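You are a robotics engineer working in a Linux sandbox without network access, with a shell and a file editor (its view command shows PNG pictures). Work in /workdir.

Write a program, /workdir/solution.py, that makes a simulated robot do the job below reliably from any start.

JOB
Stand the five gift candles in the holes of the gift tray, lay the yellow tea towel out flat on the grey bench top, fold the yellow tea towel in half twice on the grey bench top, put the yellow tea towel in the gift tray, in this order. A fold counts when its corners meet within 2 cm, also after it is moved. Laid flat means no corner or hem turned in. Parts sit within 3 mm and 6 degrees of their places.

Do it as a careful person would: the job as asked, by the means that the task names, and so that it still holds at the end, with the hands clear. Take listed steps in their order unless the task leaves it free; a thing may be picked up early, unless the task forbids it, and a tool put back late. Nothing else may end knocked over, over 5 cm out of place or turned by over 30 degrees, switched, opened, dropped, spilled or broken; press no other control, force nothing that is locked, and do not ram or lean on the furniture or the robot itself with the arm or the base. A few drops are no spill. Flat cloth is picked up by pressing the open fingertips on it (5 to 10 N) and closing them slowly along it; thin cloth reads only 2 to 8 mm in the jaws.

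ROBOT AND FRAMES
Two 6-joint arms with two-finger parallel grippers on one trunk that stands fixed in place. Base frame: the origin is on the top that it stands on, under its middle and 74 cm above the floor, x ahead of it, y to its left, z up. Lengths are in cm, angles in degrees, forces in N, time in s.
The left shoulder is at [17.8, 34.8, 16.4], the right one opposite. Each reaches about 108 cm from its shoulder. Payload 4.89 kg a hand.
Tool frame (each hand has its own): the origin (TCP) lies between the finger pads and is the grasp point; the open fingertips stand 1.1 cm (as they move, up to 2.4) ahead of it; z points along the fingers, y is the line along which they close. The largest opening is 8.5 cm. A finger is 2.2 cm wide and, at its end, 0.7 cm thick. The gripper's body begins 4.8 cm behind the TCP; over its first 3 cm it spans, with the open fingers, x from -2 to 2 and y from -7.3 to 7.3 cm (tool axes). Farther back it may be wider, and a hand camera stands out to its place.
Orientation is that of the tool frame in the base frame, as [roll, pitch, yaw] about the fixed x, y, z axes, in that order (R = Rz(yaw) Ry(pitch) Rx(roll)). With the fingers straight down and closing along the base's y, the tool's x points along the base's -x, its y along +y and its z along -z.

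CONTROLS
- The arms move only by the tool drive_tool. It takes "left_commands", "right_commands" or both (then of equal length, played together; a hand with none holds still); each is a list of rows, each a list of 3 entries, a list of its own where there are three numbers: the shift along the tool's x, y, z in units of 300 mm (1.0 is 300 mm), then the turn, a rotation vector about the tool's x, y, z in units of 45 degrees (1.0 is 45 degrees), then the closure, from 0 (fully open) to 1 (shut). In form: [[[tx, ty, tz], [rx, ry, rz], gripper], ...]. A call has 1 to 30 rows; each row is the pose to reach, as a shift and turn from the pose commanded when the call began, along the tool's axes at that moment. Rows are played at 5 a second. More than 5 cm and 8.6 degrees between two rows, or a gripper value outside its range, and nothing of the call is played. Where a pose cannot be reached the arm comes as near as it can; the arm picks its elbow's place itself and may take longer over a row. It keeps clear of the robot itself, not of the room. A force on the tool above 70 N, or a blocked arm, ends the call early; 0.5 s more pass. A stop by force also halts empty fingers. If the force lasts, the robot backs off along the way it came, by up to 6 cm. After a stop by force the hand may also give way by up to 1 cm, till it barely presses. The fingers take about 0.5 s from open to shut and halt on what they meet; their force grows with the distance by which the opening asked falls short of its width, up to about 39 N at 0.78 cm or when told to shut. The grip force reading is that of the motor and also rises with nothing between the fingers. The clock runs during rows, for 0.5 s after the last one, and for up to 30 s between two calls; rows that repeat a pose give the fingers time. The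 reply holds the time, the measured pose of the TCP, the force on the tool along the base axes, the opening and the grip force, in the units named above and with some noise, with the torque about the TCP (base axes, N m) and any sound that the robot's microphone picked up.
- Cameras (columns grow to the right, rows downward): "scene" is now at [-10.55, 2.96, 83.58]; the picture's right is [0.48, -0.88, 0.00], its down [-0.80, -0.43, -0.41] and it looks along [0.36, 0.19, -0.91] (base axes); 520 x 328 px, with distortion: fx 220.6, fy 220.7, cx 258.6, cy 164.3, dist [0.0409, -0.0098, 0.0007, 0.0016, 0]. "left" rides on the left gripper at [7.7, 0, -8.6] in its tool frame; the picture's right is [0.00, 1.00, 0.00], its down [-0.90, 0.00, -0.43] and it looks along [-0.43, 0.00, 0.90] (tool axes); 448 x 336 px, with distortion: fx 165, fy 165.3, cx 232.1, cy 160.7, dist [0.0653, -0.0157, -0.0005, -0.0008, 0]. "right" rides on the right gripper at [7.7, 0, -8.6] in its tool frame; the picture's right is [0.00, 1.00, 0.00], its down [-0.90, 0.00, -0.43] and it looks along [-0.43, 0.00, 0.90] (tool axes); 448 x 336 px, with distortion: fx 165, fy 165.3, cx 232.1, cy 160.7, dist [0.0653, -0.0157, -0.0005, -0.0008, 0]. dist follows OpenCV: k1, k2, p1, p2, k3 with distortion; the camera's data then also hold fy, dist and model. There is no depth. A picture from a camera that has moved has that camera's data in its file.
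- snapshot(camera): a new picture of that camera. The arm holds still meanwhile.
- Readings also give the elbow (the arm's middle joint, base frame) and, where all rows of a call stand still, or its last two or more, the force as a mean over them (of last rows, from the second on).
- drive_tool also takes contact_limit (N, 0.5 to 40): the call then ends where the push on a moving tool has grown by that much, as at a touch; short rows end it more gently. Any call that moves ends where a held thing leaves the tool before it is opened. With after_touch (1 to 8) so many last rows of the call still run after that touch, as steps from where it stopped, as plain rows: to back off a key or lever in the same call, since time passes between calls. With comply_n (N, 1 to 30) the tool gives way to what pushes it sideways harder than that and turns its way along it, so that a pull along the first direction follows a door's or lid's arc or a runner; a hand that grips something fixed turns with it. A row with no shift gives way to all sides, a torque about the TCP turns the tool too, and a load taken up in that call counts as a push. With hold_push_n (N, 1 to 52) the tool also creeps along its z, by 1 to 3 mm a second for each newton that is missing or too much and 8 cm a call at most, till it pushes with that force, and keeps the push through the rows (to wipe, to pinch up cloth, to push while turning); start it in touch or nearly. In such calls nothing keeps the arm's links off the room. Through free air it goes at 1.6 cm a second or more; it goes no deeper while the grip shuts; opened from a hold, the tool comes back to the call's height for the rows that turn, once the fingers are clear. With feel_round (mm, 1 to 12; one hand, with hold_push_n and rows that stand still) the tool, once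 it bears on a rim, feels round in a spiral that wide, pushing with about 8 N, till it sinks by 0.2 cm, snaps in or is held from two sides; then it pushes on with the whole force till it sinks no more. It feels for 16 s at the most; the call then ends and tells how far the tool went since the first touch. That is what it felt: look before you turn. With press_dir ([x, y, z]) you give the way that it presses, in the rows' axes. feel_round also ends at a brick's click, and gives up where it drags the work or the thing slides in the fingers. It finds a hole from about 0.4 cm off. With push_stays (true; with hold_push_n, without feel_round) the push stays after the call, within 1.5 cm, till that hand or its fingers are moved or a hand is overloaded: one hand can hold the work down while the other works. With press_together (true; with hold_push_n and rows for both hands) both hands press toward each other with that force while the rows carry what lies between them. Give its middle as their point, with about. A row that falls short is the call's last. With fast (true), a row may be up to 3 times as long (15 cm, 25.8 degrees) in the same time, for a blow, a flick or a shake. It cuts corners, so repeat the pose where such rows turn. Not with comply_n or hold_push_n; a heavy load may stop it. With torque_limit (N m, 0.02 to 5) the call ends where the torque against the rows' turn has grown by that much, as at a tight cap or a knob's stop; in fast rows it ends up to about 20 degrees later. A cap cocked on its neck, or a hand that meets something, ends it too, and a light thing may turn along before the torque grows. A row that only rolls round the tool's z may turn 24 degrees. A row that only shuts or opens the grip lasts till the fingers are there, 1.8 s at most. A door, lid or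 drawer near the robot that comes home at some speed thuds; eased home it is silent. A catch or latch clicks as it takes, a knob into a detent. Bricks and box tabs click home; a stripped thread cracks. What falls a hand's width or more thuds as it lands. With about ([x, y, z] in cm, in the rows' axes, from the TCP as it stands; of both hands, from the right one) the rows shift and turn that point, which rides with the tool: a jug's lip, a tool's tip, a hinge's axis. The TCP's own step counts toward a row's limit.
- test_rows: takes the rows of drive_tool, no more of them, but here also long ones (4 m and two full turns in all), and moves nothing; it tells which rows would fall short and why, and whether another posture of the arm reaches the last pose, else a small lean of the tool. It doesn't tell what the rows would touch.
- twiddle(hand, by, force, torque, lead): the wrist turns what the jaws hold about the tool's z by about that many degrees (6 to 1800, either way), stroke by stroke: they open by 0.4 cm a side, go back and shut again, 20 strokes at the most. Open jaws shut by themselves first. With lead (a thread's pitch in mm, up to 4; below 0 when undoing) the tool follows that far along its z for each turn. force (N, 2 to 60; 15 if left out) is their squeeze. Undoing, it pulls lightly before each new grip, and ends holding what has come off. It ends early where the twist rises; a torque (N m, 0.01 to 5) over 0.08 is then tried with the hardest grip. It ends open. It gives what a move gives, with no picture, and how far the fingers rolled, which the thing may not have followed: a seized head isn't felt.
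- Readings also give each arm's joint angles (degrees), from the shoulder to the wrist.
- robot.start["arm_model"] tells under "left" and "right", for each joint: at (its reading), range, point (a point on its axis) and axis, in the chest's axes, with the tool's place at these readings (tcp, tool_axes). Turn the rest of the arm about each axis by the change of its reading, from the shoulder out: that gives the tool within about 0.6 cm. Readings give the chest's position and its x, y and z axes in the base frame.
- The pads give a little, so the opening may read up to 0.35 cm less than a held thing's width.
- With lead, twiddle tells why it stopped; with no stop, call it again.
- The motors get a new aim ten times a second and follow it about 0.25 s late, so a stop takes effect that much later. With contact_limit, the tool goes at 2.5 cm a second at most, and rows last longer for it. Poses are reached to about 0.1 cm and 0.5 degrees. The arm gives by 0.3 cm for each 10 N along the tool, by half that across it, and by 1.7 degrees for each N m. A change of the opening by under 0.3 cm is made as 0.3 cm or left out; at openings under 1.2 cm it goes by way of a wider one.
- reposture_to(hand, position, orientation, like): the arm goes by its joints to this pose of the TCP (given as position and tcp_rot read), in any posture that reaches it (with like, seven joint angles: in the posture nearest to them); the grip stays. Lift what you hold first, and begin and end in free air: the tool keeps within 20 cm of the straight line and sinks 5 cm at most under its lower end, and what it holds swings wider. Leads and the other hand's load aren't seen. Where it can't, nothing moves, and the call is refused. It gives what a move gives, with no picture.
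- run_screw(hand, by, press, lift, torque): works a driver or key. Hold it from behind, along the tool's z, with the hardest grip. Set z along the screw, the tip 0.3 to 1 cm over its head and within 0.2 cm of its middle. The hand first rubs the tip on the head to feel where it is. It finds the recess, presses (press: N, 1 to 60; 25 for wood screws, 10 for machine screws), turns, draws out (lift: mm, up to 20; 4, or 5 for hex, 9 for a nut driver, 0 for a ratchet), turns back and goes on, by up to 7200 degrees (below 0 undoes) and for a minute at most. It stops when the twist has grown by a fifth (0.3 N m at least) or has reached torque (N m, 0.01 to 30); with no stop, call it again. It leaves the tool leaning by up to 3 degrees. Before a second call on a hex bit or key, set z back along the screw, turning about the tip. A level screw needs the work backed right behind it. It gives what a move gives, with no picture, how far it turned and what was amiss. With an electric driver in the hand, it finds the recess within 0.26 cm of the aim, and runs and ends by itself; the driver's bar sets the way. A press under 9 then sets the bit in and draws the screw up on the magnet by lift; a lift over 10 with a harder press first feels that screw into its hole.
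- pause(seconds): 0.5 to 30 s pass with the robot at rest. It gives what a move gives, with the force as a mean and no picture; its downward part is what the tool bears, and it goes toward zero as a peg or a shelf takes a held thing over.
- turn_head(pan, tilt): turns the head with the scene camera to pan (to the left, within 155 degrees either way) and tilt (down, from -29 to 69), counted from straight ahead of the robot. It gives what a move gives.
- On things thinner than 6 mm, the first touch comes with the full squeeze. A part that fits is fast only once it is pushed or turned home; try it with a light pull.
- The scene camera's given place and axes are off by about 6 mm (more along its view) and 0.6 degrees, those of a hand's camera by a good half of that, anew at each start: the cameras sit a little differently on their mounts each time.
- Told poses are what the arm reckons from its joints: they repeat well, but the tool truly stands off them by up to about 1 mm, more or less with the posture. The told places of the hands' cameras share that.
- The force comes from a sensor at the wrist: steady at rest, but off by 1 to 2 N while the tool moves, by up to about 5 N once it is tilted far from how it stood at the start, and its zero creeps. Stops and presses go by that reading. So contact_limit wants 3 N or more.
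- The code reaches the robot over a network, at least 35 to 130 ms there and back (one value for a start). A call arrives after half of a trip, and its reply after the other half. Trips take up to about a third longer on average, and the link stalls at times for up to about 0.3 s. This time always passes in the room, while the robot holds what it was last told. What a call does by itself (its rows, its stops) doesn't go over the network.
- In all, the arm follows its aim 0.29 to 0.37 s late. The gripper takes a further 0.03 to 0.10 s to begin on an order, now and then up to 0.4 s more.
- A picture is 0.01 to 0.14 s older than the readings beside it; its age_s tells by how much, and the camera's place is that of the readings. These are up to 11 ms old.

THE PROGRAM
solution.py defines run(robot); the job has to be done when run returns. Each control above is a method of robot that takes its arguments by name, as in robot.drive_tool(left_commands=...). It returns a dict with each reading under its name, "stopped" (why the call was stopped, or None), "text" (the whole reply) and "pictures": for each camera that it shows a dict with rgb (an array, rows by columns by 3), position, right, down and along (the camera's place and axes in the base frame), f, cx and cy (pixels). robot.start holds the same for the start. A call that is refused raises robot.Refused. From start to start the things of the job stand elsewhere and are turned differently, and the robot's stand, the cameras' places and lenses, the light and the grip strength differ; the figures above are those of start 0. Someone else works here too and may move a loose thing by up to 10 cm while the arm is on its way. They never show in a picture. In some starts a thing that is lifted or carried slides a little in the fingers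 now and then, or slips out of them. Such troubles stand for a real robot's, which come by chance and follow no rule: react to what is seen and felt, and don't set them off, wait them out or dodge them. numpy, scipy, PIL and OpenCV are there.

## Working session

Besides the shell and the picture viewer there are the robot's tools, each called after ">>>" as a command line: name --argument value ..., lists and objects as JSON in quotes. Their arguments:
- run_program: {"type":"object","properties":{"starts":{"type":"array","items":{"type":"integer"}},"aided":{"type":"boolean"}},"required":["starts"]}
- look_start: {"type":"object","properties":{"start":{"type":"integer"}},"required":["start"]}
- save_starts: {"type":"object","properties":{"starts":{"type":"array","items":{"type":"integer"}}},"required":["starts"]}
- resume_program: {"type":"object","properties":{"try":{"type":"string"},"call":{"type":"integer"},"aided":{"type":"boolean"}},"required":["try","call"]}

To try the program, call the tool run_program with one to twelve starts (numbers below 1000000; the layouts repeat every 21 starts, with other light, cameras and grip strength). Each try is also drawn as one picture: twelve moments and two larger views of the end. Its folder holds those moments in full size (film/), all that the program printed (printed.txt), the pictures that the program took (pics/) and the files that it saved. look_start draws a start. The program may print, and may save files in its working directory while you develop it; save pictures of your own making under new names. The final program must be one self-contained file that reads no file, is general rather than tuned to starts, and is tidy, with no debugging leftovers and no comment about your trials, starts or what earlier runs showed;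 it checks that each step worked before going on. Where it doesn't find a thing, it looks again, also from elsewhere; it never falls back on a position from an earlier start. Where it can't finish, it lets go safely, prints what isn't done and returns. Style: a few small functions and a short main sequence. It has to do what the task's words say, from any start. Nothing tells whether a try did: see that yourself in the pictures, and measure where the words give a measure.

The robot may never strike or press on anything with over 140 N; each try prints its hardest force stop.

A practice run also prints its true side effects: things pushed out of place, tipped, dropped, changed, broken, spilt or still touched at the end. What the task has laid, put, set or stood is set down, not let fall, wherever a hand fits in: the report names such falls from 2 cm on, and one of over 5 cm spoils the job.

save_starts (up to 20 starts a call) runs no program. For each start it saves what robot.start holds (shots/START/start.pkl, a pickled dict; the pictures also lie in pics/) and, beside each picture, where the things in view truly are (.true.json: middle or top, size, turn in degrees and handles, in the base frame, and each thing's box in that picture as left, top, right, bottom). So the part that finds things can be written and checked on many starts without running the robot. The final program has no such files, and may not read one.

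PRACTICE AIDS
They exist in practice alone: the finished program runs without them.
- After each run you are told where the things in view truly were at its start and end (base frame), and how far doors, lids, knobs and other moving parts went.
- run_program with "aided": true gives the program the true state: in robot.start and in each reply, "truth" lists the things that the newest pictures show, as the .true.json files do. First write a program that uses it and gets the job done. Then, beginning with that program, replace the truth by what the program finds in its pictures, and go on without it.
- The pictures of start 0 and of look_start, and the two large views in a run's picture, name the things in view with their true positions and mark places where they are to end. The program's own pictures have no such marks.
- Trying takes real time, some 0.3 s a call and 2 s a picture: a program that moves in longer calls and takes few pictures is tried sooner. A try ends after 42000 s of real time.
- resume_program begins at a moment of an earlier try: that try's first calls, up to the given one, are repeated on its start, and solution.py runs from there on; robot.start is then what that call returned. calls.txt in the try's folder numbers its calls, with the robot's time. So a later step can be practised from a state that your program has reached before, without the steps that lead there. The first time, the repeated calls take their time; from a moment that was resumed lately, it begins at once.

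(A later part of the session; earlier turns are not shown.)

View /workdir/v/a.png

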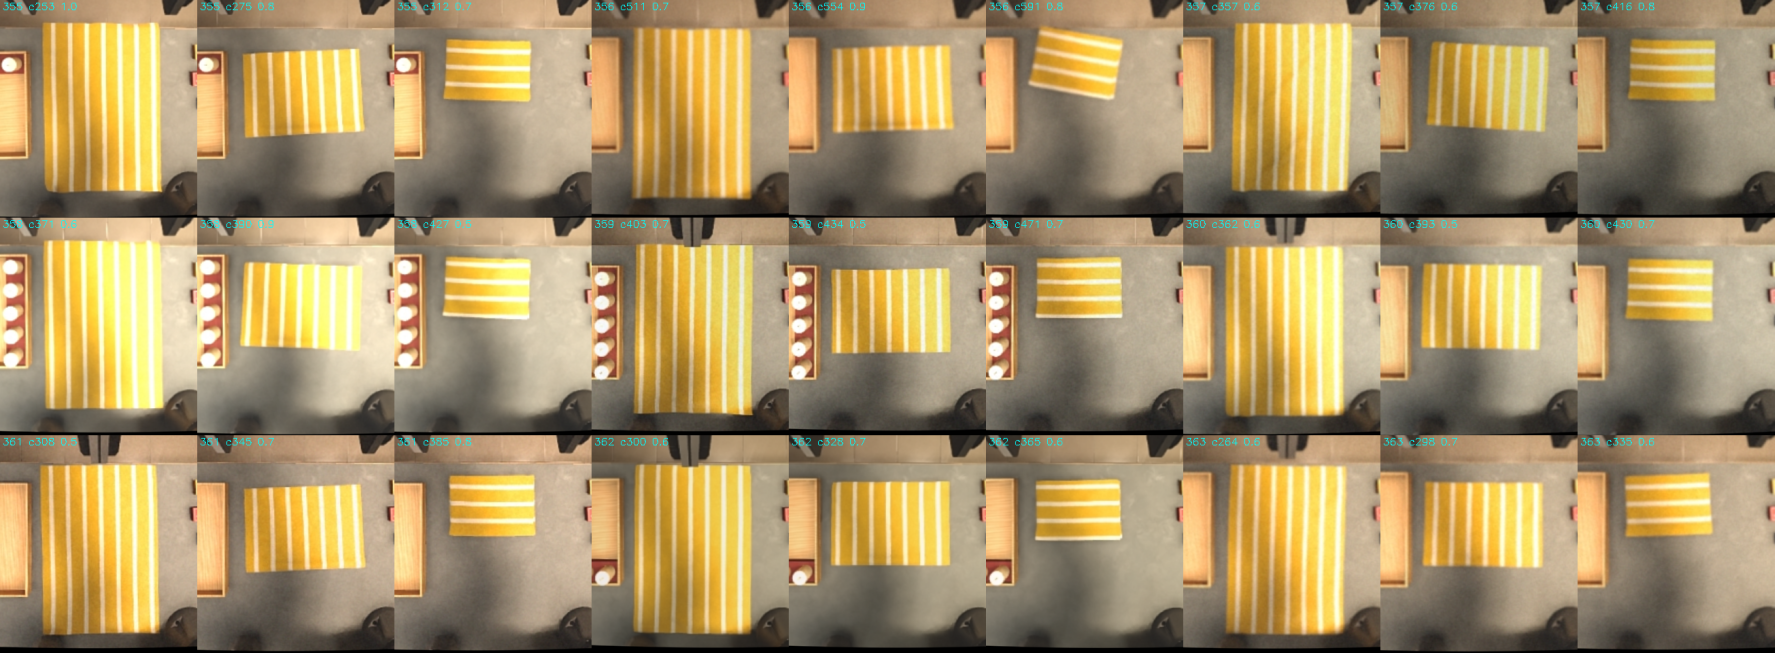

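View /workdir/v/e.png

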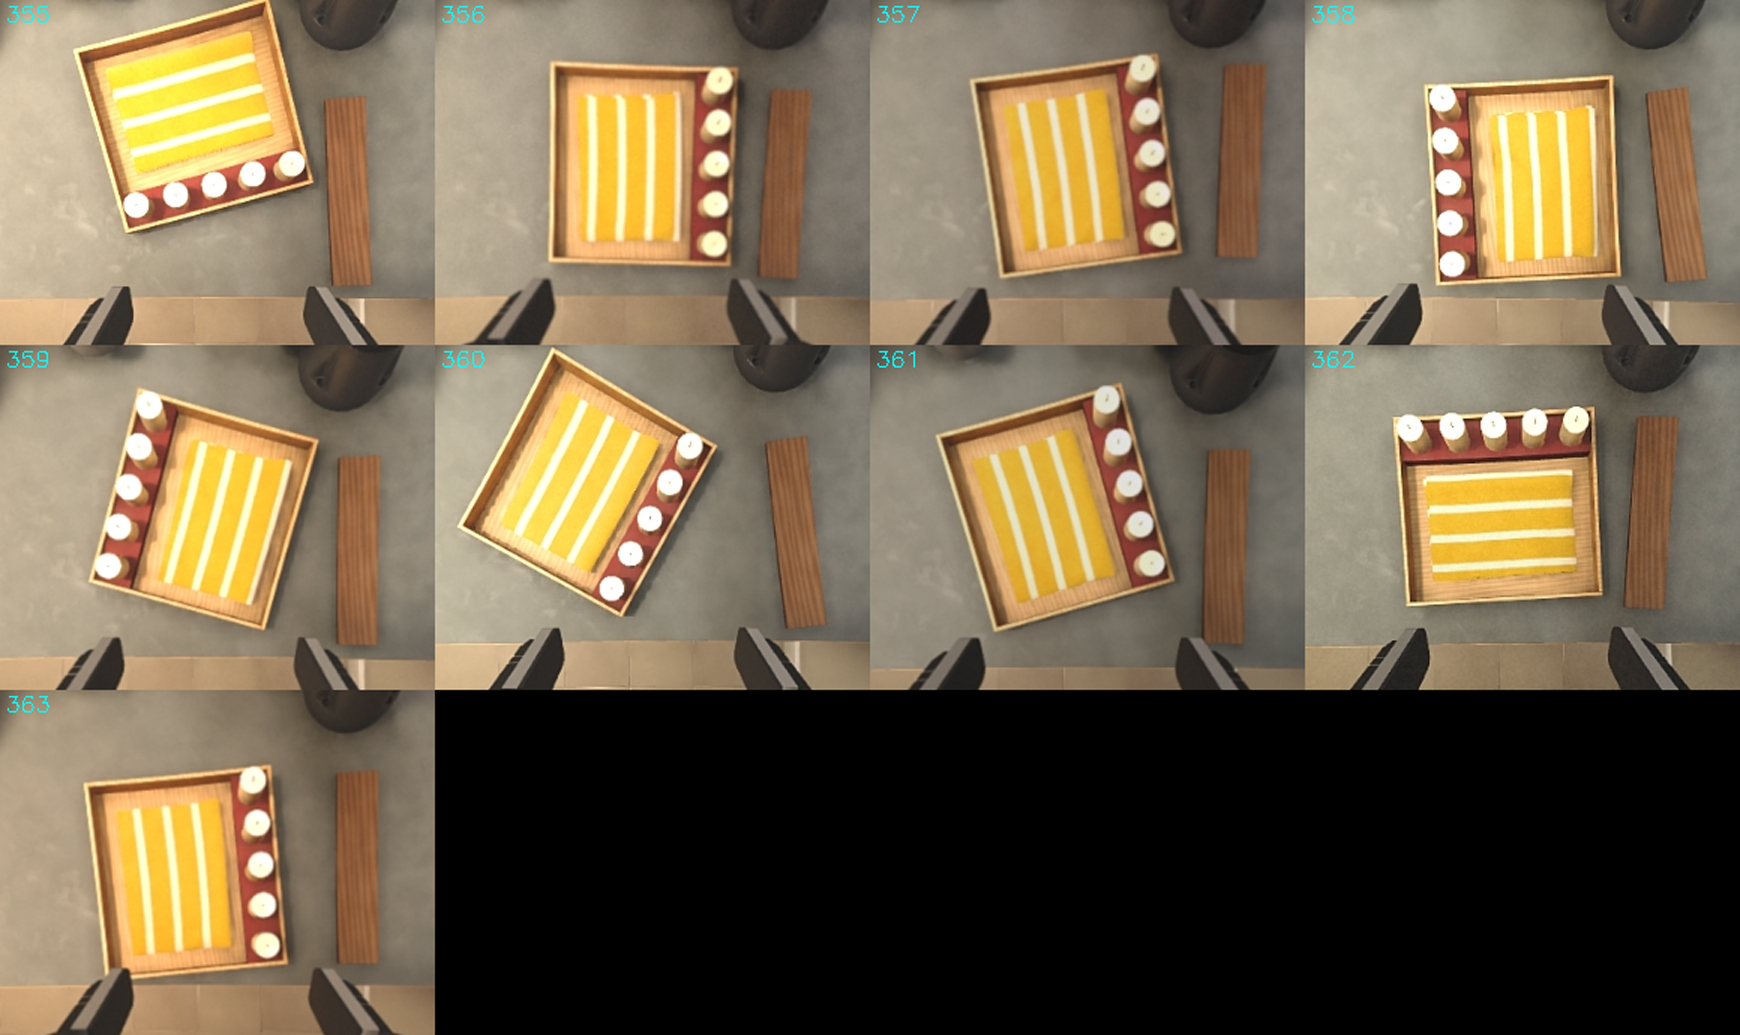

